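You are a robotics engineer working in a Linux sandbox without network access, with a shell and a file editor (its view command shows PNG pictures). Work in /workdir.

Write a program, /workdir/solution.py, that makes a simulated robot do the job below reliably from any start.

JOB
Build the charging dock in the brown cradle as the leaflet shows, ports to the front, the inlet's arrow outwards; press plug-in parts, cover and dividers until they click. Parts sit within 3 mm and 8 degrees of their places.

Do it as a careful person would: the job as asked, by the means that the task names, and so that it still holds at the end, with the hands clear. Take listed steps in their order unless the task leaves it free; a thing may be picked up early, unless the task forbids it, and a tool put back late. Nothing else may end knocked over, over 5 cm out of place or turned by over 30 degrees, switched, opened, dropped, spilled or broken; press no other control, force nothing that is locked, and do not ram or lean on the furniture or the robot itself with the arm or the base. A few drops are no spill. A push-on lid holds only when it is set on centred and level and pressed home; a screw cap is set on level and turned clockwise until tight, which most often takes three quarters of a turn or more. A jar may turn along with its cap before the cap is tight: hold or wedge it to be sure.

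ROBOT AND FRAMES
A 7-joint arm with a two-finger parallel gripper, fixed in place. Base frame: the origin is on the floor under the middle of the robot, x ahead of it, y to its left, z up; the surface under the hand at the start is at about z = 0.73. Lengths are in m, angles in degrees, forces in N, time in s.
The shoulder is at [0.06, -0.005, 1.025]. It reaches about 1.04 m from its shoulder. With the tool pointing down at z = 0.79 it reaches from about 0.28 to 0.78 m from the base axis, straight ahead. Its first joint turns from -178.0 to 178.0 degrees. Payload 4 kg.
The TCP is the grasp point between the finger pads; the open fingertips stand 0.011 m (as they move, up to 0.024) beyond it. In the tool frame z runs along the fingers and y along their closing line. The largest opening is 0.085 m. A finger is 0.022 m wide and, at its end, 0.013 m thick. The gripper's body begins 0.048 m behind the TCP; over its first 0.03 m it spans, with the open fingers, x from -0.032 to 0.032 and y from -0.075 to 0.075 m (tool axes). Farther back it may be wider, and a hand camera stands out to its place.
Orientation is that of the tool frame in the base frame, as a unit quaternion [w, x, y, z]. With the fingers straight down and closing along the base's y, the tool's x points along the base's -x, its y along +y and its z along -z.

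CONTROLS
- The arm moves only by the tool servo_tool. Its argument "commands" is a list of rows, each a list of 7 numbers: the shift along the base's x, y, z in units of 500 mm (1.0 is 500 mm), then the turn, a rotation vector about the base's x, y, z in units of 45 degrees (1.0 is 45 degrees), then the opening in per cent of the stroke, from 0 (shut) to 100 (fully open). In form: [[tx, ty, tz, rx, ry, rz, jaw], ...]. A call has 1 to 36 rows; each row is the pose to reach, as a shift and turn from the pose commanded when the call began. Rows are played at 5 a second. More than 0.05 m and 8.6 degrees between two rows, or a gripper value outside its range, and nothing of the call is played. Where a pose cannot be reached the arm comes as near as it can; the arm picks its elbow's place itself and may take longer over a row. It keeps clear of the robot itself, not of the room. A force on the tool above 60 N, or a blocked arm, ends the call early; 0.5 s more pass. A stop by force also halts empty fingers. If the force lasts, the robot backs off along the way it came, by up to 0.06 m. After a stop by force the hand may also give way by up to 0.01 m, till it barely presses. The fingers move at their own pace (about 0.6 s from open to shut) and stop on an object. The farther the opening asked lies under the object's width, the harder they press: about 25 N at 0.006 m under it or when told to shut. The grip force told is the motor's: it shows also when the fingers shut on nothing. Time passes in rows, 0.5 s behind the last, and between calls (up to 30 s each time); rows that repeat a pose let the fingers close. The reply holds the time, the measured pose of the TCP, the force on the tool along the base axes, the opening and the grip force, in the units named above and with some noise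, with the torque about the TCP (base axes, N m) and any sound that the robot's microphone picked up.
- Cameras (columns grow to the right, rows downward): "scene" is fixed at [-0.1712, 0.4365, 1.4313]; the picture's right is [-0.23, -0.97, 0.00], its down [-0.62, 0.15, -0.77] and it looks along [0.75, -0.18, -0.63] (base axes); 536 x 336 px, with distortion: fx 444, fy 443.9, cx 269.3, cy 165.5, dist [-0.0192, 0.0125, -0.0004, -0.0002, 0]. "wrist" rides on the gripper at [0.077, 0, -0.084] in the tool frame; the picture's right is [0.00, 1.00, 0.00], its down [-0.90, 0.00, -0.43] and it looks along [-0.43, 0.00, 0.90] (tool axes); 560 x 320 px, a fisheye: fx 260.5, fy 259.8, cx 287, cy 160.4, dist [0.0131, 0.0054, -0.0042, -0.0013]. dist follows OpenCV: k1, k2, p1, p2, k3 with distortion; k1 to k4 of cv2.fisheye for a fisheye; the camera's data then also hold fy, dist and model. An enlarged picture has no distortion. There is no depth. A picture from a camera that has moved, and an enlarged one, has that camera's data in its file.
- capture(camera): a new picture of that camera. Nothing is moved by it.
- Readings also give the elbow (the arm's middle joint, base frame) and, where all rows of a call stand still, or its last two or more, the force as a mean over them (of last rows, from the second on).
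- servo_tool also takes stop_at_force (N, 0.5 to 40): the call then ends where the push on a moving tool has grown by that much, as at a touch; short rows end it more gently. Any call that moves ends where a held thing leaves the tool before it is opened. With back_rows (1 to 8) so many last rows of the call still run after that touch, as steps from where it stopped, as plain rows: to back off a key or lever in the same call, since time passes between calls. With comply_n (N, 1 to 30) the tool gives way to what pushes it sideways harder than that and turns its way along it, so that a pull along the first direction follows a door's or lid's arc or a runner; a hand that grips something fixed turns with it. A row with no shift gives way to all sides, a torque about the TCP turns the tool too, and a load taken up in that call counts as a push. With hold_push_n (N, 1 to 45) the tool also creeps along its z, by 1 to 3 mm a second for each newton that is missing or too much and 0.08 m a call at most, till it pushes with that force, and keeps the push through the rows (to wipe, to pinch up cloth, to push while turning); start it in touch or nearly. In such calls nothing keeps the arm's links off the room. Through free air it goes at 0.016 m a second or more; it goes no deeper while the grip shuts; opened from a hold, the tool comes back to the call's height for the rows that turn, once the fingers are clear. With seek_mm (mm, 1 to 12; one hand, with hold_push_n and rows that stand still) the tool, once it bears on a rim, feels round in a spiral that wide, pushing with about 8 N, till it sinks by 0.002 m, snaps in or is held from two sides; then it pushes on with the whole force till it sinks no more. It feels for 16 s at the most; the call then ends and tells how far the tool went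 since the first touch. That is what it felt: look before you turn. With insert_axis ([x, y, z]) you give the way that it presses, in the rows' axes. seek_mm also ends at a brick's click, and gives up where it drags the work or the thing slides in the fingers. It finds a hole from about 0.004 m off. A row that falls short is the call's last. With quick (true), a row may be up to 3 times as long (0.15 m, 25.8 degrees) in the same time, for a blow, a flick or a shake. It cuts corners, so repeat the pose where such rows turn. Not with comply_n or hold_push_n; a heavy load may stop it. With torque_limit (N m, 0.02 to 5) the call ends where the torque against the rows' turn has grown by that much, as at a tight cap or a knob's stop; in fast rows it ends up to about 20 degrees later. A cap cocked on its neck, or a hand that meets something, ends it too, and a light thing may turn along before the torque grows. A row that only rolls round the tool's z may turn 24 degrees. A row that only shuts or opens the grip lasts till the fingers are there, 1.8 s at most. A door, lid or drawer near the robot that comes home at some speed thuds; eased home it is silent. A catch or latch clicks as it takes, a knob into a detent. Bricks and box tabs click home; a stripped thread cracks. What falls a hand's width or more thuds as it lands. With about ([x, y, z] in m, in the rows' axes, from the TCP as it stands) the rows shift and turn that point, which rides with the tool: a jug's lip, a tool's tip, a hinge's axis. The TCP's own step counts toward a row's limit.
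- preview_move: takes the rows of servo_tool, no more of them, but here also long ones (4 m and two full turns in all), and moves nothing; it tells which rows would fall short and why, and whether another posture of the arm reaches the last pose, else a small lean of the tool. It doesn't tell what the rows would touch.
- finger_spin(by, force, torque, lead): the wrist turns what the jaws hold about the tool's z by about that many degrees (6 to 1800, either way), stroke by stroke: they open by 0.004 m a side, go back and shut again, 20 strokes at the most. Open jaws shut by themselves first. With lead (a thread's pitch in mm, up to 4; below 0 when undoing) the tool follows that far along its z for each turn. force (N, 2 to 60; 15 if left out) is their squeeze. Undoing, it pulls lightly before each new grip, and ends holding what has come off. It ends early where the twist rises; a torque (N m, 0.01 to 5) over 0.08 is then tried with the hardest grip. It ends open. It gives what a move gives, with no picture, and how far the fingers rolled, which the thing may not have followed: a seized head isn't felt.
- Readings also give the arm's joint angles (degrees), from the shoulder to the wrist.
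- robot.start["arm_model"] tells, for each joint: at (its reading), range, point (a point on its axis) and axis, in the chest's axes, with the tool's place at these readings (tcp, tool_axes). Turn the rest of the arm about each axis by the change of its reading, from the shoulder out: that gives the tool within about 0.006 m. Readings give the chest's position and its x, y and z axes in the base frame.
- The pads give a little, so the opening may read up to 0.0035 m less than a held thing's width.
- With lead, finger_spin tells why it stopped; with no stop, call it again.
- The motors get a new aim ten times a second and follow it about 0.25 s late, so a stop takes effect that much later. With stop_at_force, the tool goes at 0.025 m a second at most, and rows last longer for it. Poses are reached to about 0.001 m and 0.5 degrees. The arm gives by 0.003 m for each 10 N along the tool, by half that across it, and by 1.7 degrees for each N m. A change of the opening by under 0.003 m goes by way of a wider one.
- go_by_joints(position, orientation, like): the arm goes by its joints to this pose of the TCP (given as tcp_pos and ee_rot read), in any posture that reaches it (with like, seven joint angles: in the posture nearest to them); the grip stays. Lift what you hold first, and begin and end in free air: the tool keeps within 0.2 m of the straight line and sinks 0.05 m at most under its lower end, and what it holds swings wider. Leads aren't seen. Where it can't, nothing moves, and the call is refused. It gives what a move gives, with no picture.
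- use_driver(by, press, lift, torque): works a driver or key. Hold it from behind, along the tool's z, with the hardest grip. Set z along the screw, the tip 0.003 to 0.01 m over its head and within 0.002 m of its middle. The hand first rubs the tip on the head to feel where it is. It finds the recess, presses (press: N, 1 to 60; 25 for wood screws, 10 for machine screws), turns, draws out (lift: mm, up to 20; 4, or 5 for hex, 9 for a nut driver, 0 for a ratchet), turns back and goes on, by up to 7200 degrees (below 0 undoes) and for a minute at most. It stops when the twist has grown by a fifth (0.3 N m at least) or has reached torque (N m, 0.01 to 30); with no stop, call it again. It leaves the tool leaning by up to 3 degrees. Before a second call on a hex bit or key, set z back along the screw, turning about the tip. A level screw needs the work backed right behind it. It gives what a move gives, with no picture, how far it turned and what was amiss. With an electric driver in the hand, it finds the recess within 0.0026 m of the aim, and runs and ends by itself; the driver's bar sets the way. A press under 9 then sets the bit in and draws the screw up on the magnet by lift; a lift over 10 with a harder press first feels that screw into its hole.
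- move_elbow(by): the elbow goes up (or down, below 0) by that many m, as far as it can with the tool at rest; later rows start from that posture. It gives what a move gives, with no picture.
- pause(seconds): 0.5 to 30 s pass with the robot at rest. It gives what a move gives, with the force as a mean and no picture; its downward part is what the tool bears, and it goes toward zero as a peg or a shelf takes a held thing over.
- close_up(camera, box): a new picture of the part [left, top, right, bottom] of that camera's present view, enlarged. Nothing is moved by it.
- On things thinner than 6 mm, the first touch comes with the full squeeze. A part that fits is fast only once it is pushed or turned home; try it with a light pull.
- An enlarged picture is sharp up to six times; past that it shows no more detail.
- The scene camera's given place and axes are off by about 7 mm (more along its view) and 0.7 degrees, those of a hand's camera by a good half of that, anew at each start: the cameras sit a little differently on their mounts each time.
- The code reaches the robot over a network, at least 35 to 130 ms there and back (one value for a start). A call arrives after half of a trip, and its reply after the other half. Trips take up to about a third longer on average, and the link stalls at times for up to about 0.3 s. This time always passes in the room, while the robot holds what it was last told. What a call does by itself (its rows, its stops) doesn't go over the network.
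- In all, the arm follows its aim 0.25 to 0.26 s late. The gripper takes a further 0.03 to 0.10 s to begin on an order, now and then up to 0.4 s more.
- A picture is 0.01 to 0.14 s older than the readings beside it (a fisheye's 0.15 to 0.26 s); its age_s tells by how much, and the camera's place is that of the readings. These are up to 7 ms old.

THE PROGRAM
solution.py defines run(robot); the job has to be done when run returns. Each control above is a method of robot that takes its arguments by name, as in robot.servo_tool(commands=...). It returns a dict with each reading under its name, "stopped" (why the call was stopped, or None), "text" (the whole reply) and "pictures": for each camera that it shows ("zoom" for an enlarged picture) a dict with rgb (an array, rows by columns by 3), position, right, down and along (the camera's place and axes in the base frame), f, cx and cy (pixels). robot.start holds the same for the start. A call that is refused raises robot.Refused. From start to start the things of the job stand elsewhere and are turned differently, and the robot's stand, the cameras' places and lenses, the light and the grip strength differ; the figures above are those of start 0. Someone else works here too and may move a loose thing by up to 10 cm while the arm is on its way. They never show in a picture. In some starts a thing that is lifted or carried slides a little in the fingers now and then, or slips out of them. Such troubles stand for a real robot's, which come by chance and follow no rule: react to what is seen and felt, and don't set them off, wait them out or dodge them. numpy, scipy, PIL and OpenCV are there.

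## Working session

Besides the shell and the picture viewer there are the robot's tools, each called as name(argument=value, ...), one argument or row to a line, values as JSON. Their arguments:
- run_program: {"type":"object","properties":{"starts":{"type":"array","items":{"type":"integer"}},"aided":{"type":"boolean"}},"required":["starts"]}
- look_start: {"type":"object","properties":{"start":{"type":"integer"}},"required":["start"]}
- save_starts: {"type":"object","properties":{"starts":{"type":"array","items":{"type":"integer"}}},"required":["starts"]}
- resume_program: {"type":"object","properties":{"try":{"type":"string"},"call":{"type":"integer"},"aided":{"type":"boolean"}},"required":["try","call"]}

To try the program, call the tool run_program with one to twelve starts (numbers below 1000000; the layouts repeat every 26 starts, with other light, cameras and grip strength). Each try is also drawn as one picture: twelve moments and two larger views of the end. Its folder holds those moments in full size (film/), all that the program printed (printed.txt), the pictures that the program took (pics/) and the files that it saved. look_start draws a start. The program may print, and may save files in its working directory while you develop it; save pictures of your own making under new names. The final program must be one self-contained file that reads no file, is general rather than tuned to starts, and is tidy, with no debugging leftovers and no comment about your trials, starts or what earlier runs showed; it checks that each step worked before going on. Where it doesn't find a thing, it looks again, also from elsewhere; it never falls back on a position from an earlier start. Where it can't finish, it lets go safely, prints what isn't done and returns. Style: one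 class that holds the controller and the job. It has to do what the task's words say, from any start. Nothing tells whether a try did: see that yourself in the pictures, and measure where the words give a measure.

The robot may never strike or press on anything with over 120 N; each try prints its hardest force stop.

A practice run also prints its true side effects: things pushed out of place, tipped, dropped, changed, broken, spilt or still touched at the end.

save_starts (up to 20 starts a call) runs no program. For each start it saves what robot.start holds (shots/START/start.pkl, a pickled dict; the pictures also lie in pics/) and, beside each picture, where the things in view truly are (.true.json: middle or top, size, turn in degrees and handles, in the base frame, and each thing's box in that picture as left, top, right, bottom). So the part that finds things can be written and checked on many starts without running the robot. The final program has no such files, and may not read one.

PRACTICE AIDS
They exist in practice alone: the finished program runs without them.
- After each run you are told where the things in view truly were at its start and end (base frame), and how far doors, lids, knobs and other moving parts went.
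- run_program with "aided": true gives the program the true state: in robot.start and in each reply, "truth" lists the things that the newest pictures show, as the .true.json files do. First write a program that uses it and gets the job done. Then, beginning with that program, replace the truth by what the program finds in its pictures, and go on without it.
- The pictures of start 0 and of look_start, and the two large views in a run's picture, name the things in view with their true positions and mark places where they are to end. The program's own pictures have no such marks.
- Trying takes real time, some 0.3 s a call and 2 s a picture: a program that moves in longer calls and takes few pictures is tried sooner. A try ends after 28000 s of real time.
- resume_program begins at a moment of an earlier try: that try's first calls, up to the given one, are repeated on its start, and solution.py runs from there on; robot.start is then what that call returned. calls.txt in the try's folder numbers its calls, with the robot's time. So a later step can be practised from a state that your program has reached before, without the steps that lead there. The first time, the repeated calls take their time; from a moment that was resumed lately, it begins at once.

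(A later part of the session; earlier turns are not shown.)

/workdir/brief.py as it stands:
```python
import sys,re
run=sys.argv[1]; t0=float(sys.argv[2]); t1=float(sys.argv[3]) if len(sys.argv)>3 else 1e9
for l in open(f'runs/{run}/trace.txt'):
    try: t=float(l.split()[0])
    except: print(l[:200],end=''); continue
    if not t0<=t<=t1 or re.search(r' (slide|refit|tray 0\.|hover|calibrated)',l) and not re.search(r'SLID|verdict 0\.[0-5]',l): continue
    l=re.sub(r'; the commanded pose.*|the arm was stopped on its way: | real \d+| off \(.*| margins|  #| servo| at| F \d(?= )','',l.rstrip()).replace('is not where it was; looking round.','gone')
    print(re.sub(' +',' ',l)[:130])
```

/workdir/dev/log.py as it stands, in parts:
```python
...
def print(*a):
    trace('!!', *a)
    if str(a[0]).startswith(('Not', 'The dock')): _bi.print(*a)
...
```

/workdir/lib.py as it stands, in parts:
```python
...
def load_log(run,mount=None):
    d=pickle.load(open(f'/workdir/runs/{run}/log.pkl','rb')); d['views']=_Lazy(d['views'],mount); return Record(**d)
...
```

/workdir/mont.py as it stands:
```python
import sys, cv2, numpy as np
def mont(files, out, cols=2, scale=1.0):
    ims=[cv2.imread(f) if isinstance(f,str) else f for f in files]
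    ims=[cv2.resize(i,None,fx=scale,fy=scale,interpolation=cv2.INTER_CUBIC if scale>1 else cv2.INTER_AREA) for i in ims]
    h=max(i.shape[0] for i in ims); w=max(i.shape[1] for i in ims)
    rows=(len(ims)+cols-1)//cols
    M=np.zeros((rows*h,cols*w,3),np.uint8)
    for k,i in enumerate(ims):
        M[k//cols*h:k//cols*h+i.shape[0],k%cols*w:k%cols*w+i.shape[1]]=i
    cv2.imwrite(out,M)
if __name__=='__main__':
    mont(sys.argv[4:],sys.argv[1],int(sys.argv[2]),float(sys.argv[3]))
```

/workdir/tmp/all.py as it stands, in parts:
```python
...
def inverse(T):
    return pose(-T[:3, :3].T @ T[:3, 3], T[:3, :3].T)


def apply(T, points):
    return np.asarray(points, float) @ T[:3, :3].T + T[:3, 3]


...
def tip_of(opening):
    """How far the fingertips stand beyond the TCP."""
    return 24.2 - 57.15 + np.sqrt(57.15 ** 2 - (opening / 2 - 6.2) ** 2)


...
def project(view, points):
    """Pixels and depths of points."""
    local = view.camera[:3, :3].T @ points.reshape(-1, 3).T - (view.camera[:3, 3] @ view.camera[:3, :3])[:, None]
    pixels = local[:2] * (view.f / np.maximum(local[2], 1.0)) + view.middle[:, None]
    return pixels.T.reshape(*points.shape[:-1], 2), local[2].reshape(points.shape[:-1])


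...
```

```bash
cd /workdir; awk '$1>=1380' runs/024_start15/trace.txt | cut -c1-150 | head -64; cat > t47.py <<'E'
from lib import *
import sys
for run in sys.argv[1:]:
    d=load_log(run); last=None
    for l in d.views.L:
        tr=[(x['name'][5:9],round(x['centre'][2]*1000),x['tilt']) for x in l['truth'] or () if x['name'] in('dock cover',)]
        if tr and tr!=last and tr[0][1]>755: print(run,l['t'],tr); last=tr
E
python3 t47.py 024_start15 024_start14 024_start16 024_start18 024_start19 023_start6 023_start13
```

```text
1404 tray 0.93 (0.2 0.1 -0.1 | 0.0 -0.0 -0.1)
1404 found cover 0.95 [782. -49. 749.]
1428 inspect cover 0.96 lead 0.12
1439 inspect cover 0.93 lead 0.17
1439 plan cover > case  cost 2.3 w 58.0 margins [6. 6.] tilts 15 15
1450 hover cover verdict 0.90 change (0.2 -0.3 0.2 | 0.0 0.0 0.0) view 134
1457 gripped cover width 58.2 for 58.0 off (0.5 0.2 -0.2 | -0.3 0.4 -0.0)
1465 refit case (0.0 0.0 0.0 | 0.0 0.0 0.0) 0.00
1465 slide [-0.2  0.5  0.3] tilt 1 view 135
1468   #740 servo stop4 at [-0.5  0.1  1.5] F 1 w 58.2 touch 
1470   #741 servo stop10 at [-0.5 -0.1  0.3] F 1 w 58.2 touch snap 
1472 put cover (-0.1 -0.5 0.3 | -0.1 -0.4 0.1)
1477 after cover (-0.4 -0.7 0.0 | 0.0 -0.0 0.1) 0.89 0.84 lead -0.00 view 136
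1477 === step 14 divider call 746 real 2859
1487 inspect divider 0.76 lead -0.00
1487 plan divider > cover  cost 1.5 w 5.0 margins [6. 6.] tilts 1 0
1502 hover divider verdict 0.81 change (0.2 0.4 -0.1 | 0.1 0.4 0.4) view 139
1508 gripped divider width 4.9 for 5.0 off (0.5 -0.3 0.8 | 0.1 -0.4 0.0)
1515 refit cover (0.3 -0.3 0.0 | 0.0 0.0 0.1) 0.89
1515 slide None view 140
1518   #771 servo stop4 at [-0.2 -0.   1.4] F 2 w 4.9 touch snap 
1520 put divider (-0.4 0.0 1.4 | 0.1 0.3 0.1)
1525 after divider (-0.3 0.2 0.0 | -0.0 0.1 0.2) 0.79 0.85 lead -0.00 view 141
1525 === step 15 divider call 776 real 2920
1538 inspect divider 0.83 lead -0.00
1538 plan divider > cover  cost 1.6 w 5.0 margins [6. 6.] tilts 1 0
1547 hover divider verdict 0.85 change (-0.7 -0.3 0.0 | 0.1 0.8 0.1) view 144
1553 gripped divider width 4.7 for 5.0 off (0.4 0.1 0.1 | -0.1 -0.0 0.2)
1560 refit cover (-0.1 0.1 0.0 | -0.0 0.0 -0.1) 0.77
1560 slide [-0.8 -0.2 -0.1] tilt 0 view 145
1563   #802 servo stop4 at [0.3 0.8 0.5] F 1 w 5.1 touch snap 
1565 put divider (-0.3 0.7 0.5 | -0.0 -0.1 -0.0)
1570 after divider (-0.1 -0.0 -0.0 | -0.0 0.0 0.0) 0.75 0.83 lead 0.00 view 146
1570 === step 16 divider call 807 real 2981
1582 inspect divider 0.80 lead -0.00
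1582 plan divider > cover  cost 1.6 w 5.0 margins [6. 6.] tilts 0 0
1592 hover divider verdict 0.85 change (-0.1 -0.2 0.0 | 0.1 0.5 -0.1) view 149
1597 gripped divider width 4.8 for 5.0 off (-0.4 -0.4 -0.7 | -0.0 0.1 0.0)
1605 refit cover (-0.1 0.4 0.0 | -0.0 -0.0 0.0) 0.79
1605 slide None view 150
1607   #833 servo stop4 at [-0.8  0.2  0.5] F 1 w 4.9 touch snap 
1610 put divider (-0.7 -0.3 0.5 | 0.1 -0.0 -0.2)
1615 after divider (-0.3 -0.2 -0.0 | -0.0 0.0 -0.0) 0.84 0.86 lead 0.00 view 151
1615 === step 17 divider call 838 real 3038
1627 inspect divider 0.85 lead -0.00
1627 plan divider > cover  cost 1.7 w 5.0 margins [6. 6.] tilts 0 0
1638 hover divider verdict 0.88 change (-0.7 -0.3 0.0 | 0.1 0.6 -0.0) view 154
1644 gripped divider width 5.1 for 5.0 off (0.3 -0.3 0.4 | 0.3 -0.2 0.0)
1654 refit cover (-0.5 -0.9 0.0 | -0.0 0.0 -0.1) 0.76
1654 slide [ 0.6  0.1 -0. ] tilt 0 view 155
1657   #865 servo stop4 at [ 0.4 -0.3  0.4] F 1 w 5.1 touch 
1659   #866 servo stop10 at [ 0.4 -0.2  0.4] F 1 w 5.1 touch 
1668   #871 servo hold16 seek4 at [-1.   0.5 -2.2] F 2 w 5.1 it sank and bears again, or is held from two sides; the commanded pose snap 
1681 put divider (-0.5 -0.5 -2.3 | -0.2 -0.5 -0.5)
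1681   #872 servo at False F 0 w 17.0  pop, pop 
1686 after divider (-0.6 -0.3 0.0 | -0.0 0.0 -0.2) 0.78 0.86 lead 0.00 view 156
1689 !! The dock is built.
1689 end real 3163 cpu 385 MB 228
024_start15 1464.9 [('cove', 801, 1)]
024_start15 1476.9 [('cove', 767, 0)]
024_start14 1771.0 [('cove', 802, 0)]
024_start14 1782.3 [('cove', 767, 0)]
024_start16 2388.8 [('cove', 801, 0)]
024_start16 2401.0 [('cove', 767, 0)]
024_start18 1229.4 [('cove', 801, 0)]
024_start18 1241.5 [('cove', 767, 0)]
024_start19 1325.0 [('cove', 801, 0)]
024_start19 1335.6 [('cove', 767, 0)]
023_start6 1321.9 [('cove', 802, 0)]
023_start6 1332.4 [('cove', 767, 0)]
023_start13 1399.5 [('cove', 801, 0)]
023_start13 1410.0 [('cove', 767, 0)]
```

```bash
cd /workdir; cat > solution.py <<'E'
import numpy as np, re
def run(robot):
    def say(tag, r):
        print(tag, np.round(1000*np.array(r['tcp_pos']),1), r['ft_force'], 'w', r['width'], (r['stopped'] or '')[:12], re.findall('heard: (.*)', r['text']))
    def go(d, n, jaw=0, **k):
        r = robot.servo_tool(commands=[[*(np.array(d)/500*s).tolist(),0,0,0,jaw] for s in [(i+0.8)/n for i in range(n)]+[1]], **k); say(str(d)+str(list(k.values())), r); return r
    def truth():
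        r = robot.capture(camera='scene')
        print([(x['name'][5:9], round(1000*x['centre'][2]), x['tilt']) for x in r['truth'] if x['name'] in ('teal divider','dock cover','dock case')])
    go((0,0,-7.9),5,stop_at_force=10); truth()
    go((0,0,-10),7,stop_at_force=16); truth()
    go((0,0,-12.5),8,stop_at_force=24); truth()
    go((0,0,0),2,hold_push_n=16,seek_mm=4,insert_axis=[0,0,-1]); truth()
    go((0,0,0),1,jaw=20); truth()
    go((0,0,0),1,jaw=0)
    for k in range(4): go((0,0,3),2)
    truth()
    go((0,0,-18),11,stop_at_force=8); truth()
    go((2.1,-2.1,0),3); go((1.4,-1.4,0),3); go((0,0,0),1,jaw=20); truth()
E
```

```text
(no output)
```

resume_program(
  try="024_start15",
  call=865,
  aided=true,
)

```text
start 15: the program ran to its end; ended at 1694 s after 22 calls; force stops 0; side effects: dock divider is still touched; picture: runs/026_start15/film.png
truly, at the start (base frame, m): dock case middle [0.521, 0.394, 0.738], turned -43.0 degrees; main board middle [0.817, 0.037, 0.739], turned 139.0 degrees; mains inlet middle [0.365, 0.306, 0.743], turned 86.0 degrees; insulating wall middle [0.491, 0.275, 0.751], turned -45.0 degrees; small fan middle [0.641, 0.271, 0.753], turned -83.0 degrees; fuse carrier middle [0.403, 0.219, 0.742], turned 130.0 degrees; heat sink middle [0.603, 0.003, 0.743], turned 84.0 degrees; heat sink middle [0.708, 0.196, 0.751], turned -56.0 degrees; blue port module middle [0.698, -0.07, 0.737], turned -107.0 degrees; orange port module middle [0.485, 0.118, 0.743], turned -4.0 degrees; blue port module middle [0.57, 0.058, 0.737], turned 64.0 degrees; blue port module middle [0.38, 0.371, 0.737], turned -161.0 degrees; orange port module middle [0.66, 0.028, 0.743], turned 103.0 degrees; dock cover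 middle [0.778, -0.052, 0.748], turned -46.0 degrees; teal divider middle [0.557, 0.209, 0.765], turned -45.0 degrees; teal divider middle [0.59, 0.175, 0.765], turned -45.0 degrees
truly, at the end (base frame, m): dock case middle [0.689, 0.207, 0.746], turned -45.0 degrees; dock cover middle [0.69, 0.207, 0.769], turned -45.0 degrees; teal divider middle [0.736, 0.161, 0.81], turned -45.0 degrees; teal divider middle [0.674, 0.223, 0.808], turned -45.0 degrees; teal divider middle [0.704, 0.193, 0.81], turned -45.0 degrees; teal divider middle [0.643, 0.254, 0.808], turned -45.0 degrees; dock leaflet middle [0.819, 0.307, 0.863], turned -44.0 degrees; beige kit tray middle [0.54, 0.192, 0.737], turned -45.0 degrees; wide usb plug middle [0.928, -0.063, 0.735], turned -45.0 degrees; orange charger middle [1.006, -0.015, 0.74], turned -45.0 degrees; white lead middle [0.887, -0.135, 0.733]; narrow usb plug middle [0.957, -0.094, 0.735], turned -45.0 degrees; wide usb plug middle [1.002, -0.137, 0.735], turned -45.0 degrees; purple charger middle [1.08, -0.089, 0.74], turned -45.0 degrees; white lead middle [0.961, -0.208, 0.733]
(0, 0, -7.9)[10] [731.  156.2 833.2] [0.5, -0.2, 0.8] w 0.0049 stopped in r []
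[('case', 746, 0), ('cove', 770, 1), ('divi', 808, 0), ('divi', 810, 1), ('divi', 809, 1), ('divi', 811, 1)]
(0, 0, -10)[16] [732.7 156.4 832.3] [-2.0, -0.4, 14.3] w 0.0049  []
[('case', 746, 0), ('cove', 770, 2), ('divi', 807, 0), ('divi', 810, 2), ('divi', 809, 2), ('divi', 811, 2)]
(0, 0, -12.5)[24] [733.2 156.6 829.5] [-6.4, -0.9, 23.6] w 0.0049  []
[('case', 746, 0), ('cove', 769, 1), ('divi', 807, 0), ('divi', 809, 1), ('divi', 808, 1), ('divi', 810, 1)]
(0, 0, 0)[16, 4, [0, 0, -1]] [728.3 157.4 829.5] [6.3, -6.0, 8.0] w 0.0049  []
[('case', 746, 0), ('cove', 769, 1), ('divi', 808, 4), ('divi', 809, 1), ('divi', 808, 1), ('divi', 810, 1)]
(0, 0, 0)[] [728.7 157.  830.1] [1.0, -0.2, -0.3] w 0.0169  ['pop']
[('case', 746, 0), ('cove', 769, 1), ('divi', 810, 1), ('divi', 808, 1), ('divi', 810, 5), ('divi', 808, 1)]
(0, 0, 0)[] [728.7 157.  830.1] [-0.6, -1.1, 0.0] w 0.0053  []
(0, 0, 3)[] [728.1 157.5 829.1] [7.6, -5.3, 3.4] w 0.0053  ['snap']
(0, 0, 3)[] [727.3 157.7 830.2] [8.4, -5.4, 1.8] w 0.0053  []
(0, 0, 3)[] [726.9 158.  832.3] [7.9, -5.5, 0.3] w 0.0053  []
(0, 0, 3)[] [726.4 158.9 834.8] [7.1, -3.8, 0.0] w 0.0053  []
[('case', 749, 2), ('cove', 772, 3), ('divi', 815, 3), ('divi', 810, 3), ('divi', 814, 4), ('divi', 808, 3)]
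(0, 0, -18)[8] [728.1 157.3 829.2] [2.0, -0.6, -0.2] w 0.0048 stopped in r []
[('case', 746, 0), ('cove', 769, 1), ('divi', 809, 2), ('divi', 808, 1), ('divi', 810, 1), ('divi', 808, 1)]
(2.1, -2.1, 0)[] [730.  156.6 828.7] [-1.2, -0.3, 1.1] w 0.0053  ['pop']
(1.4, -1.4, 0)[] [730.5 155.  829. ] [-0.8, 0.4, 1.3] w 0.0053  []
(0, 0, 0)[] [730.5 155.  829. ] [-1.1, 0.6, 0.5] w 0.0168  []
[('case', 746, 0), ('cove', 769, 1), ('divi', 810, 1), ('divi', 808, 1), ('divi', 810, 5), ('divi', 808, 1)]
```

```bash
cd /workdir; cat > solution.py <<'E'
import numpy as np, re, cv2
def run(robot):
    def say(tag, r):
        print(tag, np.round(1000*np.array(r['tcp_pos']),1), r['ft_force'], 'w', r['width'], (r['stopped'] or '')[:12], re.findall('heard: (.*)', r['text']))
    def go(d, n, jaw=0, **k):
        r = robot.servo_tool(commands=[[*(np.array(d)/500*s).tolist(),0,0,0,jaw] for s in [(i+0.8)/n for i in range(n)]+[1]], **k); say(str(d)+str(list(k.values())), r); return r
    ims=[]
    def truth():
        r = robot.capture(camera='scene')
        print([(x['name'][5:9], [round(1000*c) for c in x['centre']], x['tilt']) for x in r['truth'] if x['name'] in ('teal divider',)])
        ims.append(cv2.resize(robot.close_up(camera='wrist',box=[140,20,440,320])['pictures']['zoom']['rgb'],(500,500)))
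    print(re.findall('heard: (.*)', robot.start['text']))
    truth()
    go((0,0,-10),7,stop_at_force=16)
    go((0,0,-12.5),8,stop_at_force=24); truth()
    go((0,0,0),2,hold_push_n=16,seek_mm=4,insert_axis=[0,0,-1]); truth()
    go((0,0,0),1,jaw=10); truth()
    go((0,0,0),1,jaw=20); truth()
    go((0,0,50),6,jaw=20); truth()
    cv2.imwrite('m.png',np.vstack([np.hstack(ims[:3]),np.hstack(ims[3:])])[...,::-1])
E
```

```text
(no output)
```

resume_program(
  try="024_start15",
  call=865,
  aided=true,
)

```text
start 15: the program ran to its end; ended at 1683 s after 18 calls; force stops 0; side effects: none; picture: runs/027_start15/film.png
truly, at the start (base frame, m): dock case middle [0.521, 0.394, 0.738], turned -43.0 degrees; main board middle [0.817, 0.037, 0.739], turned 139.0 degrees; mains inlet middle [0.365, 0.306, 0.743], turned 86.0 degrees; insulating wall middle [0.491, 0.275, 0.751], turned -45.0 degrees; small fan middle [0.641, 0.271, 0.753], turned -83.0 degrees; fuse carrier middle [0.403, 0.219, 0.742], turned 130.0 degrees; heat sink middle [0.603, 0.003, 0.743], turned 84.0 degrees; heat sink middle [0.708, 0.196, 0.751], turned -56.0 degrees; blue port module middle [0.698, -0.07, 0.737], turned -107.0 degrees; orange port module middle [0.485, 0.118, 0.743], turned -4.0 degrees; blue port module middle [0.57, 0.058, 0.737], turned 64.0 degrees; blue port module middle [0.38, 0.371, 0.737], turned -161.0 degrees; orange port module middle [0.66, 0.028, 0.743], turned 103.0 degrees; dock cover middle [0.778, -0.052, 0.748], turned -46.0 degrees; teal divider middle [0.557, 0.209, 0.765], turned -45.0 degrees; teal divider middle [0.59, 0.175, 0.765], turned -45.0 degrees
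truly, at the end (base frame, m): dock case middle [0.689, 0.208, 0.746], turned -45.0 degrees; dock cover middle [0.688, 0.209, 0.769], turned -45.0 degrees; teal divider middle [0.735, 0.162, 0.809], turned -45.0 degrees; teal divider middle [0.673, 0.225, 0.808], turned -45.0 degrees; teal divider middle [0.704, 0.194, 0.81], turned -45.0 degrees; teal divider middle [0.642, 0.256, 0.808], turned -45.0 degrees; dock leaflet middle [0.819, 0.307, 0.863], turned -44.0 degrees; beige kit tray middle [0.54, 0.192, 0.737], turned -45.0 degrees; wide usb plug middle [0.928, -0.063, 0.735], turned -45.0 degrees; orange charger middle [1.006, -0.015, 0.74], turned -45.0 degrees; white lead middle [0.887, -0.135, 0.733]; narrow usb plug middle [0.957, -0.094, 0.735], turned -45.0 degrees; wide usb plug middle [1.002, -0.137, 0.735], turned -45.0 degrees
[]
[('divi', [736, 161, 808], 0), ('divi', [674, 222, 810], 1), ('divi', [705, 191, 809], 1), ('divi', [643, 254, 811], 1)]
(0, 0, -10)[16] [732.  156.6 832.5] [-2.4, -1.1, 12.7] w 0.0049  []
(0, 0, -12.5)[24] [733.9 157.3 829.5] [-5.2, -1.6, 23.5] w 0.0049  []
[('divi', [738, 161, 807], 0), ('divi', [676, 223, 809], 1), ('divi', [707, 192, 808], 1), ('divi', [645, 254, 810], 1)]
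(0, 0, 0)[16, 4, [0, 0, -1]] [729.2 157.4 829.1] [2.8, -3.8, 8.5] w 0.0049  []
[('divi', [734, 161, 807], 2), ('divi', [673, 223, 809], 1), ('divi', [704, 192, 808], 1), ('divi', [642, 254, 810], 1)]
(0, 0, 0)[] [729.1 157.1 828.7] [-0.1, 0.0, -0.4] w 0.008  ['pop']
[('divi', [735, 163, 809], 1), ('divi', [673, 225, 808], 1), ('divi', [704, 194, 810], 1), ('divi', [642, 256, 808], 1)]
(0, 0, 0)[] [729.2 157.2 829.1] [-0.2, 0.4, -0.3] w 0.0169  []
[('divi', [735, 163, 809], 1), ('divi', [673, 225, 808], 1), ('divi', [703, 195, 810], 5), ('divi', [642, 256, 808], 1)]
(0, 0, 50)[] [725.2 161.4 871.1] [0.4, -0.1, 0.4] w 0.0169  []
[('divi', [735, 162, 809], 1), ('divi', [673, 225, 808], 1), ('divi', [704, 194, 810], 1), ('divi', [642, 256, 808], 1)]
```

View /workdir/runs/027_start15/m.png

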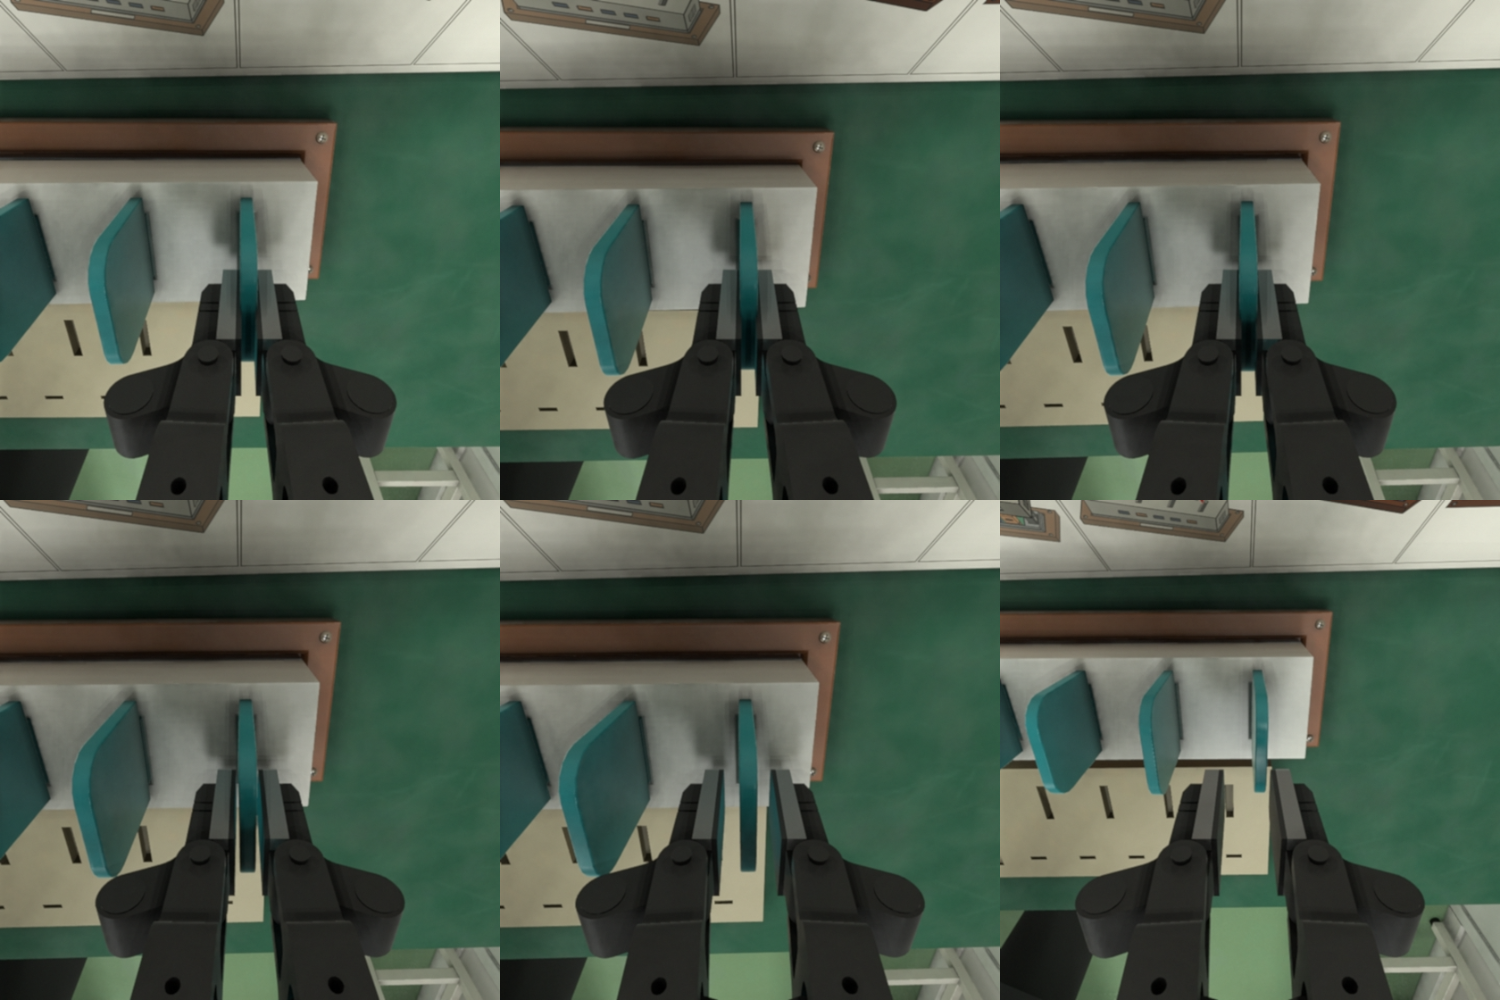

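```bash
cd /workdir; cat > t48.py <<'E'
from lib import *
d=load_log('024_start15'); ims=[]
for n in (155,156):
    v=d.views[n]; l=v.log; b=l['width']/2; tip=tip_of(l['width']); im=cv2.resize(v.rgb,None,fx=2,fy=2)
    print(v.rgb.shape,l['width'],tip)
    def mark(p,c):
        px=project(v,apply(v.tool,np.array([p])))[0][0]*2; cv2.circle(im,tuple(px.astype(int).tolist()),4,c,-1)
    for s in (-1,1):
        mark((11,s*b,tip),(255,0,0)); mark((11,s*b,tip-37.5),(255,0,0)); mark((11,s*(b+13),tip-5),(255,128,0))
        mark((19.5,s*(b+7.5),tip-44.5),(0,255,0))
        for x in (13.5,-13.5): mark((x,s*(b+25.5),tip-51),(255,255,0))
        for x in (13.5,0,-13.5): mark((x,s*(b+33),tip-37),(255,0,255))
    ims.append(cv2.resize(im,(800,800)))
mont(ims,'tmp/a.png',2,1)
print(apply(inverse(v.tool),[apply(T,(0,0,54)) for k,T,s in l['things'] if k=='divider']))
E
python3 t48.py
```

```text
(560, 560, 3) 5.1000000000000005 24.08332359244023
(560, 560, 3) 17.0 24.153699529890353
[[   6.19 -129.32   40.02]
 [   6.95    1.98   41.31]
 [   6.79  -85.44   40.45]
 [   7.58  -41.55   40.88]]
```

View /workdir/tmp/a.png

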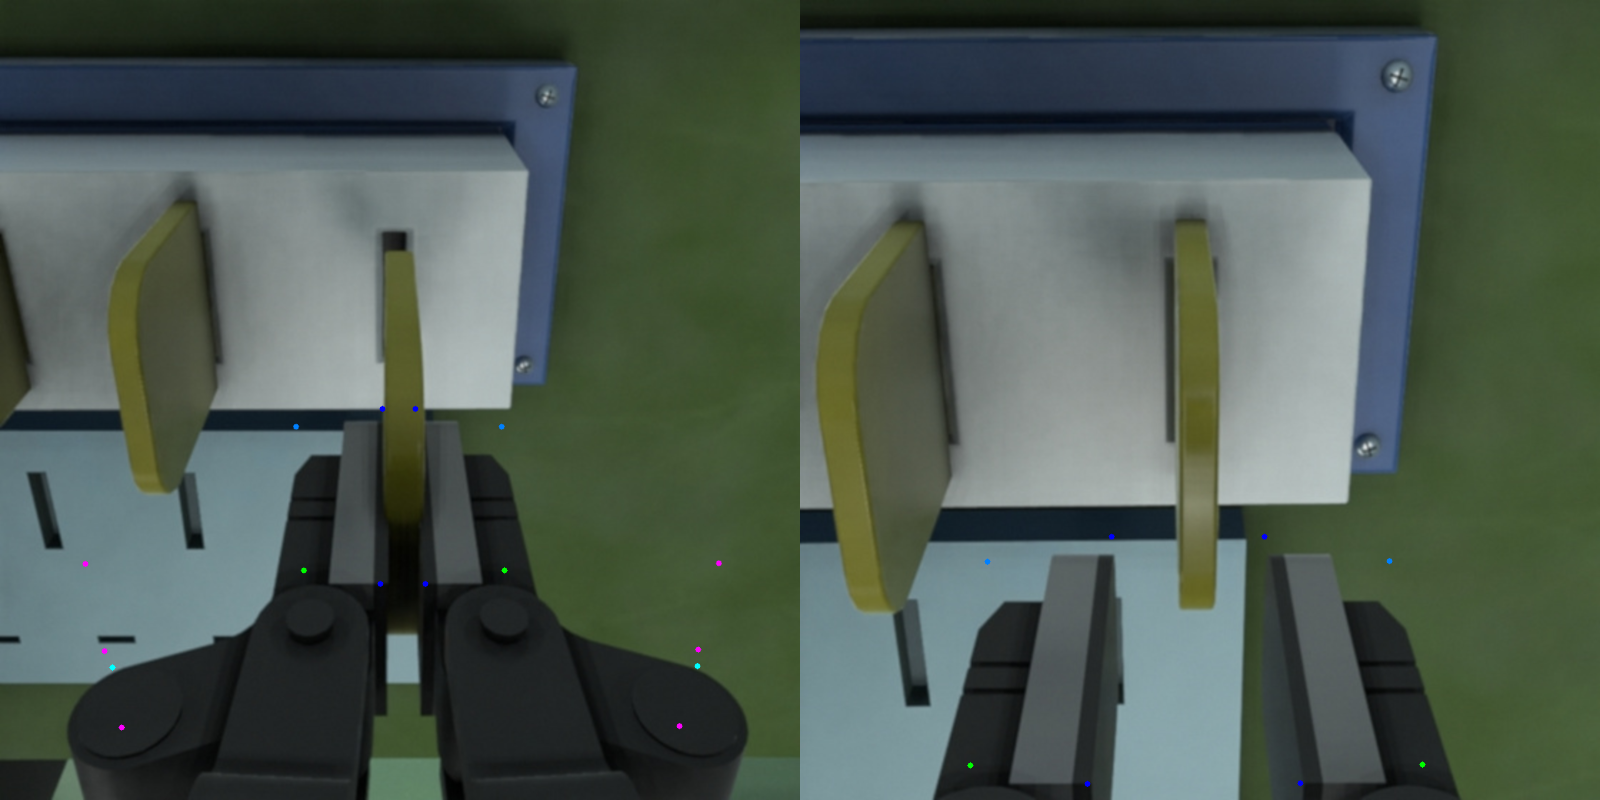

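```bash
cd /workdir; cat > solution.py <<'E'
import numpy as np, re, cv2
def run(robot):
    def go(d, n, jaw=0, **k):
        return robot.servo_tool(commands=[[*(np.array(d)/500*s).tolist(),0,0,0,jaw] for s in [(i+0.8)/n for i in range(n)]+[1]], **k)
    def truth(r):
        t = robot.capture(camera='wrist')['truth']
        ds=sorted([x for x in t if x['name']=='teal divider'],key=lambda x:-x['centre'][0])
        u=np.array([.7071,-.7071,0]); p=1000*np.array(r['tcp_pos'])
        print('z %.1f w %.1f'%(p[2],1000*r['width']), r['ft_force'], re.findall('heard: (.*)', r['text']), [('%.1f'%((1000*np.array(x['centre'])-p)@u), round(1000*x['centre'][2]), x['tilt']) for x in ds[:2]])
    go((0,0,0),1,jaw=12)
    go((0,0,18),3,jaw=12)
    for z in range(5):
        for w in (17,29,41,53) [:4 if z<3 else 3]:
            r=go((0,0,0),1,jaw=w/.85); truth(r)
            if max(x['tilt'] for x in robot.capture(camera='wrist')['truth'] if x['name']=='teal divider')>3: break
        go((0,0,0),1,jaw=12); go((0,0,-5),2,jaw=12)
E
```

```text
(no output)
```

resume_program(
  try="024_start15",
  call=865,
  aided=true,
)

```text
start 15: the program ran to its end; ended at 1695 s after 66 calls; force stops 0; side effects: dock divider is still touched; picture: runs/028_start15/film.png
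truly, at the start (base frame, m): dock case middle [0.521, 0.394, 0.738], turned -43.0 degrees; main board middle [0.817, 0.037, 0.739], turned 139.0 degrees; mains inlet middle [0.365, 0.306, 0.743], turned 86.0 degrees; insulating wall middle [0.491, 0.275, 0.751], turned -45.0 degrees; small fan middle [0.641, 0.271, 0.753], turned -83.0 degrees; fuse carrier middle [0.403, 0.219, 0.742], turned 130.0 degrees; heat sink middle [0.603, 0.003, 0.743], turned 84.0 degrees; heat sink middle [0.708, 0.196, 0.751], turned -56.0 degrees; blue port module middle [0.698, -0.07, 0.737], turned -107.0 degrees; orange port module middle [0.485, 0.118, 0.743], turned -4.0 degrees; blue port module middle [0.57, 0.058, 0.737], turned 64.0 degrees; blue port module middle [0.38, 0.371, 0.737], turned -161.0 degrees; orange port module middle [0.66, 0.028, 0.743], turned 103.0 degrees; dock cover middle [0.778, -0.052, 0.748], turned -46.0 degrees; teal divider middle [0.557, 0.209, 0.765], turned -45.0 degrees; teal divider middle [0.59, 0.175, 0.765], turned -45.0 degrees
truly, at the end (base frame, m): dock case middle [0.689, 0.208, 0.746], turned -45.0 degrees; dock cover middle [0.689, 0.208, 0.77], turned -45.0 degrees; teal divider middle [0.735, 0.162, 0.81], turned -45.0 degrees; teal divider middle [0.673, 0.225, 0.809], turned -45.0 degrees; teal divider middle [0.704, 0.194, 0.809], turned -45.0 degrees; teal divider middle [0.642, 0.256, 0.808], turned -45.0 degrees; dock leaflet middle [0.819, 0.307, 0.863], turned -44.0 degrees; beige kit tray middle [0.54, 0.192, 0.737], turned -45.0 degrees; wide usb plug middle [0.928, -0.063, 0.735], turned -45.0 degrees; orange charger middle [1.006, -0.015, 0.74], turned -45.0 degrees; white lead middle [0.887, -0.135, 0.733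]; narrow usb plug middle [0.957, -0.094, 0.735], turned -45.0 degrees; wide usb plug middle [1.002, -0.137, 0.735], turned -45.0 degrees; purple charger middle [1.08, -0.089, 0.74], turned -45.0 degrees; white lead middle [0.961, -0.208, 0.733]
z 850.6 w 16.8 [-1.0, -0.8, -0.2] [] [('-1.0', 810, 1), ('-44.8', 809, 1)]
z 850.7 w 28.7 [-0.2, -0.2, -0.3] [] [('-1.1', 810, 1), ('-45.0', 809, 1)]
z 850.7 w 40.7 [0.6, -0.7, 0.0] [] [('-1.1', 810, 1), ('-45.0', 809, 1)]
z 850.7 w 53.3 [0.0, 1.0, -0.1] [] [('-1.1', 810, 1), ('-45.0', 809, 1)]
z 845.4 w 16.3 [-0.3, -0.9, -0.7] [] [('-0.2', 810, 1), ('-44.1', 809, 1)]
z 845.5 w 28.3 [0.2, 0.7, 0.0] [] [('-0.2', 810, 1), ('-44.1', 809, 1)]
z 845.5 w 41.7 [-0.4, -0.2, -0.1] [] [('-0.2', 810, 1), ('-44.1', 809, 1)]
z 845.5 w 53.6 [-0.5, 0.2, -0.4] [] [('-0.2', 810, 1), ('-44.1', 809, 1)]
z 840.8 w 16.6 [1.2, -0.9, -0.7] [] [('0.3', 810, 1), ('-43.6', 809, 1)]
z 840.8 w 28.6 [0.5, 0.6, -0.4] [] [('0.3', 810, 1), ('-43.6', 809, 1)]
z 840.8 w 41.9 [0.1, -0.1, 0.4] [] [('0.3', 810, 1), ('-43.6', 809, 1)]
z 840.8 w 53.3 [0.3, -0.1, 0.7] [] [('0.3', 810, 1), ('-43.6', 809, 1)]
z 835.7 w 17.2 [-0.7, -0.4, 0.3] [] [('-0.7', 810, 1), ('-44.5', 809, 1)]
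z 835.7 w 29.1 [0.1, 0.8, 0.7] [] [('-0.7', 810, 1), ('-44.5', 809, 1)]
z 835.7 w 41.3 [0.0, 0.5, 0.6] [] [('-0.7', 810, 1), ('-44.5', 809, 1)]
z 830.3 w 17.2 [0.1, 0.0, 0.6] [] [('-1.1', 810, 1), ('-44.3', 809, 1)]
z 830.3 w 29.2 [-0.5, 0.4, 0.8] [] [('-1.1', 810, 1), ('-44.3', 809, 1)]
z 830.3 w 41.1 [-0.4, -0.3, 0.4] [] [('-1.1', 810, 1), ('-44.3', 809, 1)]
```

```bash
cd /workdir; cat > solution.py <<'E'
import numpy as np, re, cv2
def run(robot):
    def go(d, n, jaw=0, **k):
        return robot.servo_tool(commands=[[*(np.array(d)/500*s).tolist(),0,0,0,jaw] for s in [(i+0.8)/n for i in range(n)]+[1]], **k)
    def truth(r):
        t = robot.capture(camera='wrist')['truth']
        ds=sorted([x for x in t if x['name']=='teal divider'],key=lambda x:-x['centre'][0])
        u=np.array([.7071,-.7071,0]); p=1000*np.array(r['tcp_pos'])
        print('z %.1f w %.1f'%(p[2],1000*r['width']), r['ft_force'], bool(r['stopped']), re.findall('heard: (.*)', r['text']), [('%.1f'%((1000*np.array(x['centre'])-p)@u), round(1000*x['centre'][2]), x['tilt'], x.get('size')) for x in ds[1:2]])
        return p[2]
    go((0,0,0),1,jaw=12)
    z=truth(go((0,0,8),3,jaw=12))
    for w in (53,41,29,17,11):
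        go((0,0,0),1,jaw=w/.85)
        z=truth(go((0,0,815-z),18,jaw=w/.85,stop_at_force=2))
        z=truth(go((0,0,842-z),4,jaw=w/.85))
E
```

```text
(no output)
```

resume_program(
  try="024_start15",
  call=865,
  aided=true,
)

```text
start 15: the program ran to its end; ended at 1693 s after 28 calls; force stops 0; side effects: none; picture: runs/029_start15/film.png
truly, at the start (base frame, m): dock case middle [0.521, 0.394, 0.738], turned -43.0 degrees; main board middle [0.817, 0.037, 0.739], turned 139.0 degrees; mains inlet middle [0.365, 0.306, 0.743], turned 86.0 degrees; insulating wall middle [0.491, 0.275, 0.751], turned -45.0 degrees; small fan middle [0.641, 0.271, 0.753], turned -83.0 degrees; fuse carrier middle [0.403, 0.219, 0.742], turned 130.0 degrees; heat sink middle [0.603, 0.003, 0.743], turned 84.0 degrees; heat sink middle [0.708, 0.196, 0.751], turned -56.0 degrees; blue port module middle [0.698, -0.07, 0.737], turned -107.0 degrees; orange port module middle [0.485, 0.118, 0.743], turned -4.0 degrees; blue port module middle [0.57, 0.058, 0.737], turned 64.0 degrees; blue port module middle [0.38, 0.371, 0.737], turned -161.0 degrees; orange port module middle [0.66, 0.028, 0.743], turned 103.0 degrees; dock cover middle [0.778, -0.052, 0.748], turned -46.0 degrees; teal divider middle [0.557, 0.209, 0.765], turned -45.0 degrees; teal divider middle [0.59, 0.175, 0.765], turned -45.0 degrees
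truly, at the end (base frame, m): dock case middle [0.689, 0.208, 0.746], turned -45.0 degrees; dock cover middle [0.689, 0.208, 0.77], turned -45.0 degrees; teal divider middle [0.735, 0.162, 0.81], turned -45.0 degrees; teal divider middle [0.674, 0.225, 0.809], turned -45.0 degrees; teal divider middle [0.705, 0.194, 0.809], turned -45.0 degrees; teal divider middle [0.642, 0.256, 0.808], turned -45.0 degrees; dock leaflet middle [0.819, 0.307, 0.863], turned -44.0 degrees; beige kit tray middle [0.54, 0.192, 0.737], turned -45.0 degrees; wide usb plug middle [0.928, -0.063, 0.735], turned -45.0 degrees; orange charger middle [1.006, -0.015, 0.74], turned -45.0 degrees; white lead middle [0.887, -0.135, 0.733]; narrow usb plug middle [0.957, -0.094, 0.735], turned -45.0 degrees; wide usb plug middle [1.002, -0.137, 0.735], turned -45.0 degrees; purple charger middle [1.08, -0.089, 0.74], turned -45.0 degrees; white lead middle [0.961, -0.208, 0.733]
z 840.0 w 9.8 [0.2, -0.1, -0.7] False [] [('-44.8', 809, 1, [0.005, 0.046, 0.054])]
z 816.5 w 53.6 [0.4, 0.6, -0.1] False [] [('-44.7', 809, 1, [0.005, 0.046, 0.054])]
z 841.8 w 53.6 [0.0, 1.0, -0.2] False [] [('-45.0', 809, 1, [0.005, 0.046, 0.054])]
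z 816.2 w 41.8 [0.2, -0.9, 0.5] True [] [('-44.6', 809, 1, [0.005, 0.046, 0.054])]
z 841.7 w 41.8 [0.2, 0.7, 0.0] False [] [('-43.9', 809, 1, [0.005, 0.046, 0.054])]
z 826.8 w 29.0 [-0.2, 0.1, 1.3] True ['pop'] [('-42.9', 809, 3, [0.005, 0.046, 0.054])]
z 841.8 w 28.3 [0.4, 0.2, -0.1] False [] [('-44.1', 809, 1, [0.005, 0.046, 0.054])]
z 830.3 w 16.8 [0.7, -0.1, 1.1] True ['snap'] [('-44.2', 809, 1, [0.005, 0.046, 0.054])]
z 841.6 w 16.4 [-0.9, -0.9, 0.5] False [] [('-45.3', 809, 1, [0.005, 0.046, 0.054])]
z 814.2 w 10.2 [-0.5, -0.7, 0.2] False ['pop'] [('-45.0', 809, 1, [0.005, 0.046, 0.054])]
z 842.5 w 10.2 [0.1, 0.7, -1.1] False [] [('-44.5', 809, 1, [0.005, 0.046, 0.054])]
```

```bash
cd /workdir; for f in runs/02[234]*/trace.txt; do echo "$(dirname $f | cut -c6-): $(grep -h 'slipped out' $f | awk '{printf "%s@%s ", $4, $1}') | moved: $(grep -hE 'has moved|not where it was' $f | awk '{printf "%s ", ($3=="The")?$4:$5}') | $(grep -hE 'dock is built|Not fitted' $f | cut -c1-60) | $(tail -1 $f | cut -c1-50)"; done; cat dev/drop.py
```

```text
022_start10:  | moved:  |  |   62 tray 0.87 (-0.0 0.0 0.0 | 0.0 0.0 0.0)
022_start11:  | moved:  |  |   53 calibrated (-2.7 -3.3 0.9 | -0.1 -0.2 0.2) 0.
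022_start12: inlet@578 blue@1821  | moved: blue blue  | 2726 !! The dock is built. | 2726 end real 4664
022_start13:  | moved:  |  |   61 tray 0.87 (0.0 0.0 0.1 | -0.1 0.0 -0.0)
022_start14:  | moved:  |  |   84 found cover 0.97 [612. 111. 748.]
022_start15:  | moved:  |  |   66 tray 0.89 (-0.0 0.0 0.1 | -0.0 -0.0 -0.0)
022_start16:  | moved:  |  |   78 tray 0.86 (0.0 0.0 -0.0 | 0.0 0.0 0.0)
022_start4:  | moved:  |  |   63 tray 0.85 (-0.0 -0.0 0.1 | -0.0 0.0 0.0)
022_start6:  | moved:  |  |   69 tray 0.89 (0.0 0.0 0.0 | 0.0 -0.0 0.0)
022_start7:  | moved:  |  |   77 tray 0.86 (0.0 0.0 0.1 | 0.0 0.0 -0.0)
022_start8:  | moved:  |  | 
022_start9:  | moved:  |  |   66 found case 0.83 [447. 518. 738.]
023_start10: inlet@539 blue@1798 blue@2036 blue@2106 blue@2309  | moved: blue blue blue  | 2832 !! Not fitted: blue, orange, cover, divider, divider, d | 2832 end real 4891 cpu 969 MB 271
023_start11: divider@1831  | moved: sink fuse divider  | 2708 !! Not fitted: divider | 2708 end real 4358 cpu 401 MB 258
023_start13: board@278 divider@1561 divider@1712  | moved: divider divider divider divider divider divider divider  | 2748 !! Not fitted: divider, divider | 2748 end real 4552 cpu 445 MB 267
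023_start14:  | moved: case case case  |  752 !! Not fitted: case, board, fan, wall, inlet, sink, sin |  752 end real 1239 cpu 207 MB 251
023_start15:  | moved: case case case case case case  | 1393 !! Not fitted: case, board, fan, wall, inlet, sink, sin | 1393 end real 1900 cpu 289 MB 244
023_start4: inlet@871 orange@1281  | moved: blue fan orange divider divider  | 2678 !! Not fitted: divider | 2678 end real 4381 cpu 493 MB 260
023_start6:  | moved: divider  | 1666 !! The dock is built. | 1666 end real 2550 cpu 266 MB 229
023_start7: fuse@673  | moved: divider  | 3423 !! The dock is built. | 3423 end real 5505 cpu 621 MB 237
023_start8:  | moved: blue  | 1468 !! The dock is built. | 1468 end real 2252 cpu 251 MB 282
023_start9: case@476  | moved: sink sink sink  | 1745 !! The dock is built. | 1745 end real 2631 cpu 283 MB 265
024_start1:  | moved: fan sink  | 1570 !! Not fitted: blue, orange, cover, divider, divider, d | 1570 end real 2927 cpu 439 MB 270
024_start10: case@259 wall@406 wall@500 wall@648 cover@755 cover@1701  | moved: cover  | 1977 !! Not fitted: cover, divider, divider, divider, divide | 1977 end real 3472 cpu 637 MB 298
024_start14: fuse@551 blue@818 blue@1186 blue@1523  | moved: fuse blue blue  | 1979 !! The dock is built. | 1979 end real 3516 cpu 521 MB 216
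024_start15: cover@1268  | moved: sink sink cover  | 1689 !! The dock is built. | 1689 end real 3163 cpu 385 MB 228
024_start16: case@263 fan@1378 blue@1995  | moved: blue blue case case case case case case blue  | 2578 !! The dock is built. | 2578 end real 4474 cpu 607 MB 285
024_start17: orange@694 blue@1088  | moved: board blue  | 1565 !! Not fitted: blue, orange, cover, divider, divider, d | 1565 end real 2905 cpu 322 MB 268
024_start18:  | moved:  | 1425 !! The dock is built. | 1425 end real 2720 cpu 278 MB 270
024_start19:  | moved: inlet  | 1538 !! The dock is built. | 1538 end real 2961 cpu 371 MB 238
024_start4: wall@332 wall@417 cover@695 divider@810 divider@879 divider@1053 divider@1237  | moved: divider divider  | 1495 !! Not fitted: divider, divider, divider, divider | 1495 end real 2975 cpu 493 MB 259
024_start9: board@614 wall@714 divider@881 divider@932 divider@1001  | moved: sink orange divider  | 2701 !! Not fitted: divider, divider, divider | 2701 end real 5599 cpu 404 MB 242


_PLANS=[([0.1363, 0.4521, 1.0387], {'wall': 2, 'cover': 1, 'divider': 4}), ([0.4586, 0.0298, 1.0261], {'case': 1, 'board': 1, 'wall': 1, 'cover': 1, 'divider': 3}), ([0.4836, 0.128, 1.0685], {'case': 1, 'board': 1, 'wall': 2, 'cover': 2, 'divider': 2})]
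_put=DockBuilder.put; _build=DockBuilder.build; _DROPS={}; _rng=np.random.default_rng()
def _put2(self,thing,move):
    if _DROPS.get(thing.kind,0)>0 and any(move.place.seat is s for s in STEPS) and _rng.random()<0.8:
        _DROPS[thing.kind]-=1
        goal=shifted(move.place.pose@inverse(thing.in_hand),(0,0,40)); f=_rng.uniform(0.1,0.95)
        R=rotation(f*rotation_vector(goal[:3,:3]@self.aim[:3,:3].T))@self.aim[:3,:3]
        self.travel(pose((1-f)*self.aim[:3,3]+f*goal[:3,3]+(0,0,30 if f<0.85 else 10),R))
        trace('DROP',thing.kind,apply(inverse(self.bench)@self.tool@thing.in_hand,thing.shape.middle).round())
        self.set_opening(self.width+6); self.settle(); self.set_opening(0); self.rise(15)
        raise Trouble('dropped')
    return _put(self,thing,move)
DockBuilder.put=_put2
def _build2(self):
    here=np.array(self.robot.start['tcp_pos'])
    for at,plan in _PLANS:
        if np.abs(here-at).max()<0.002:
            _DROPS.update(plan); _fit=self.fit_part
            self.fit_part=lambda step: None if step.kind in ('fan','inlet','sink','fuse','blue','orange') else _fit(step)
    _build(self)
DockBuilder.build=_build2
```

```bash
cd /workdir; cp -r src tmp/src_v4; python3 brief.py 024_start1 1150 | cut -c1-150 | tail -42; cat lib.py | head -70
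```

```text
1346 654 stop4 [0.4 0.2 5.1] w 13.8 touch
1348 655 stop10 [ 0. -0.2 3.8] w 13.8 touch
1350 656 stop16 [ 0.1 -0. -0.1] F 15 w 13.8 snap
1353 put orange (-0.1 0.2 -0.1 | 0.1 -0.2 -0.3)
1359 after orange (0.2 0.2 0.0 | -0.0 0.0 -0.3) 0.80 0.85 lead -0.00 view 126
1359 === step 10 blue call 662
1379 inspect blue 0.87 lead 0.22
1379 plan blue > board cost 4.9 w 14.0 [6. 3.] tilts 20 15
1404 gripped blue width 14.0 for 14.0
1425 688 stop4 [0.5 1. 5. ] w 14.0 touch
1426 689 stop10 [-0.5 0.2 1.8] w 14.0 touch snap
1428 put blue (0.1 -0.7 1.7 | -0.2 0.3 -0.1)
1433 after blue (-0.3 -0.6 -0.0 | -0.0 -0.0 0.3) 0.81 0.81 lead -0.00 view 131
1433 === step 11 blue call 694
1445 inspect blue 0.86 lead 0.17
1445 !! Trouble: there is no way to grip the blue
1445 === step 11 blue call 702
1461 inspect blue 0.86 lead 0.17
1461 !! Trouble: there is no way to grip the blue
1461 === step 11 blue call 710
1477 inspect blue 0.87 lead 0.17
1477 !! Trouble: there is no way to grip the blue
1477 === step 11 blue call 719
1491 inspect blue 0.86 lead 0.17
1491 !! Trouble: there is no way to grip the blue
1491 === step 11 blue call 726
1505 inspect blue 0.86 lead 0.17
1505 !! Trouble: there is no way to grip the blue
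1505 === step 11 blue call 733
1519 inspect blue 0.82 lead 0.17
1519 !! Trouble: there is no way to grip the blue
1519 === step 11 blue call 741
1530 inspect blue 0.86 lead 0.18
1530 !! Trouble: there is no way to grip the blue
1530 === step 11 blue call 748
1544 inspect blue 0.86 lead 0.17
1544 !! Trouble: there is no way to grip the blue
1544 === step 11 blue call 756
1558 inspect blue 0.86 lead 0.17
1558 !! Trouble: there is no way to grip the blue
1570 !! Not fitted: blue, orange, cover, divider, divider, divider, divider
1570 end cpu 439 MB 270
import pickle,json,glob,time,sys,os
open('/workdir/tmp/all.py','w').write(''.join(open(_f).read() for _f in sorted(glob.glob('/workdir/src/*.py'))))
exec(compile(open('/workdir/tmp/all.py').read(),'/workdir/tmp/all.py','exec'))
def trace(*a): print(*a)
def differ(A, B, frame=None, at=(0, 0, 0)):
    R = (A if frame is None else frame)[:3, :3]
    d = R.T @ (apply(B, at) - apply(A, at)); r = R.T @ rotation_vector(B[:3, :3] @ A[:3, :3].T)
    return '(%.1f %.1f %.1f | %.1f %.1f %.1f)' % (*d, *r)
from mont import mont
np.set_printoptions(suppress=True,linewidth=170,precision=2)
def true_cradle(s):
    w=[x for x in json.load(open(f'/workdir/shots/{s%26}/pics/000_scene.true.json'))['things'] if x['name']=='insulating wall'][0]
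    return flat(w['centre'][0]*1000,w['centre'][1]*1000,730,w['yaw'])@flat(204.35,100.9)
class _Lazy:
    def __init__(s,L,mount): s.L=L; s.mount=mount
    def __len__(s): return len(s.L)
    def __getitem__(s,i):
        if isinstance(i,slice): return [s[k] for k in range(len(s.L))[i]]
        l=s.L[i]; rgb=cv2.imdecode(l['png'],1); v=make_view(rgb,l['tool']@(l['mount'] if s.mount is None else s.mount),l['f'],*l['middle'],l['distance'],l['hand'])
        v.rgb=rgb; v.tool=l['tool']; v.log=l; v.number=i; return v
def load_log(run,mount=None):
    d=pickle.load(open(f'/workdir/runs/{run}/log.pkl','rb')); d['views']=_Lazy(d['views'],mount); return Record(**d)
def draw(v,items=(),text=None,mask=False):
    im=v.rgb[:,:,::-1].copy()
    if mask: im[v.covered>0,2]=150
    for sh,T in items:
        for p in outline(sh,T,v).pixels: cv2.circle(im,tuple(int(round(c*16)) for c in p),14,(0,255,255),-1,cv2.LINE_AA,4)
    if text: cv2.putText(im,str(text),(4,18),0,0.6,(255,0,255),2)
    return im

def restore(state,s=0):
    st=pickle.load(open(f'/workdir/shots/{s}/start.pkl','rb')); b=DockBuilder(Record(start=st)); d=pickle.loads(state)
    vars(b).update(d); b.things=[Record(**dict({"laid":False,**t},shape=SHAPES[t['kind']],seat=t['seat'] and STEPS[t['seat']-1])) for t in d['things']]
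    b.held=None if d['held'] is None else b.things[d['held']]
    return b
```

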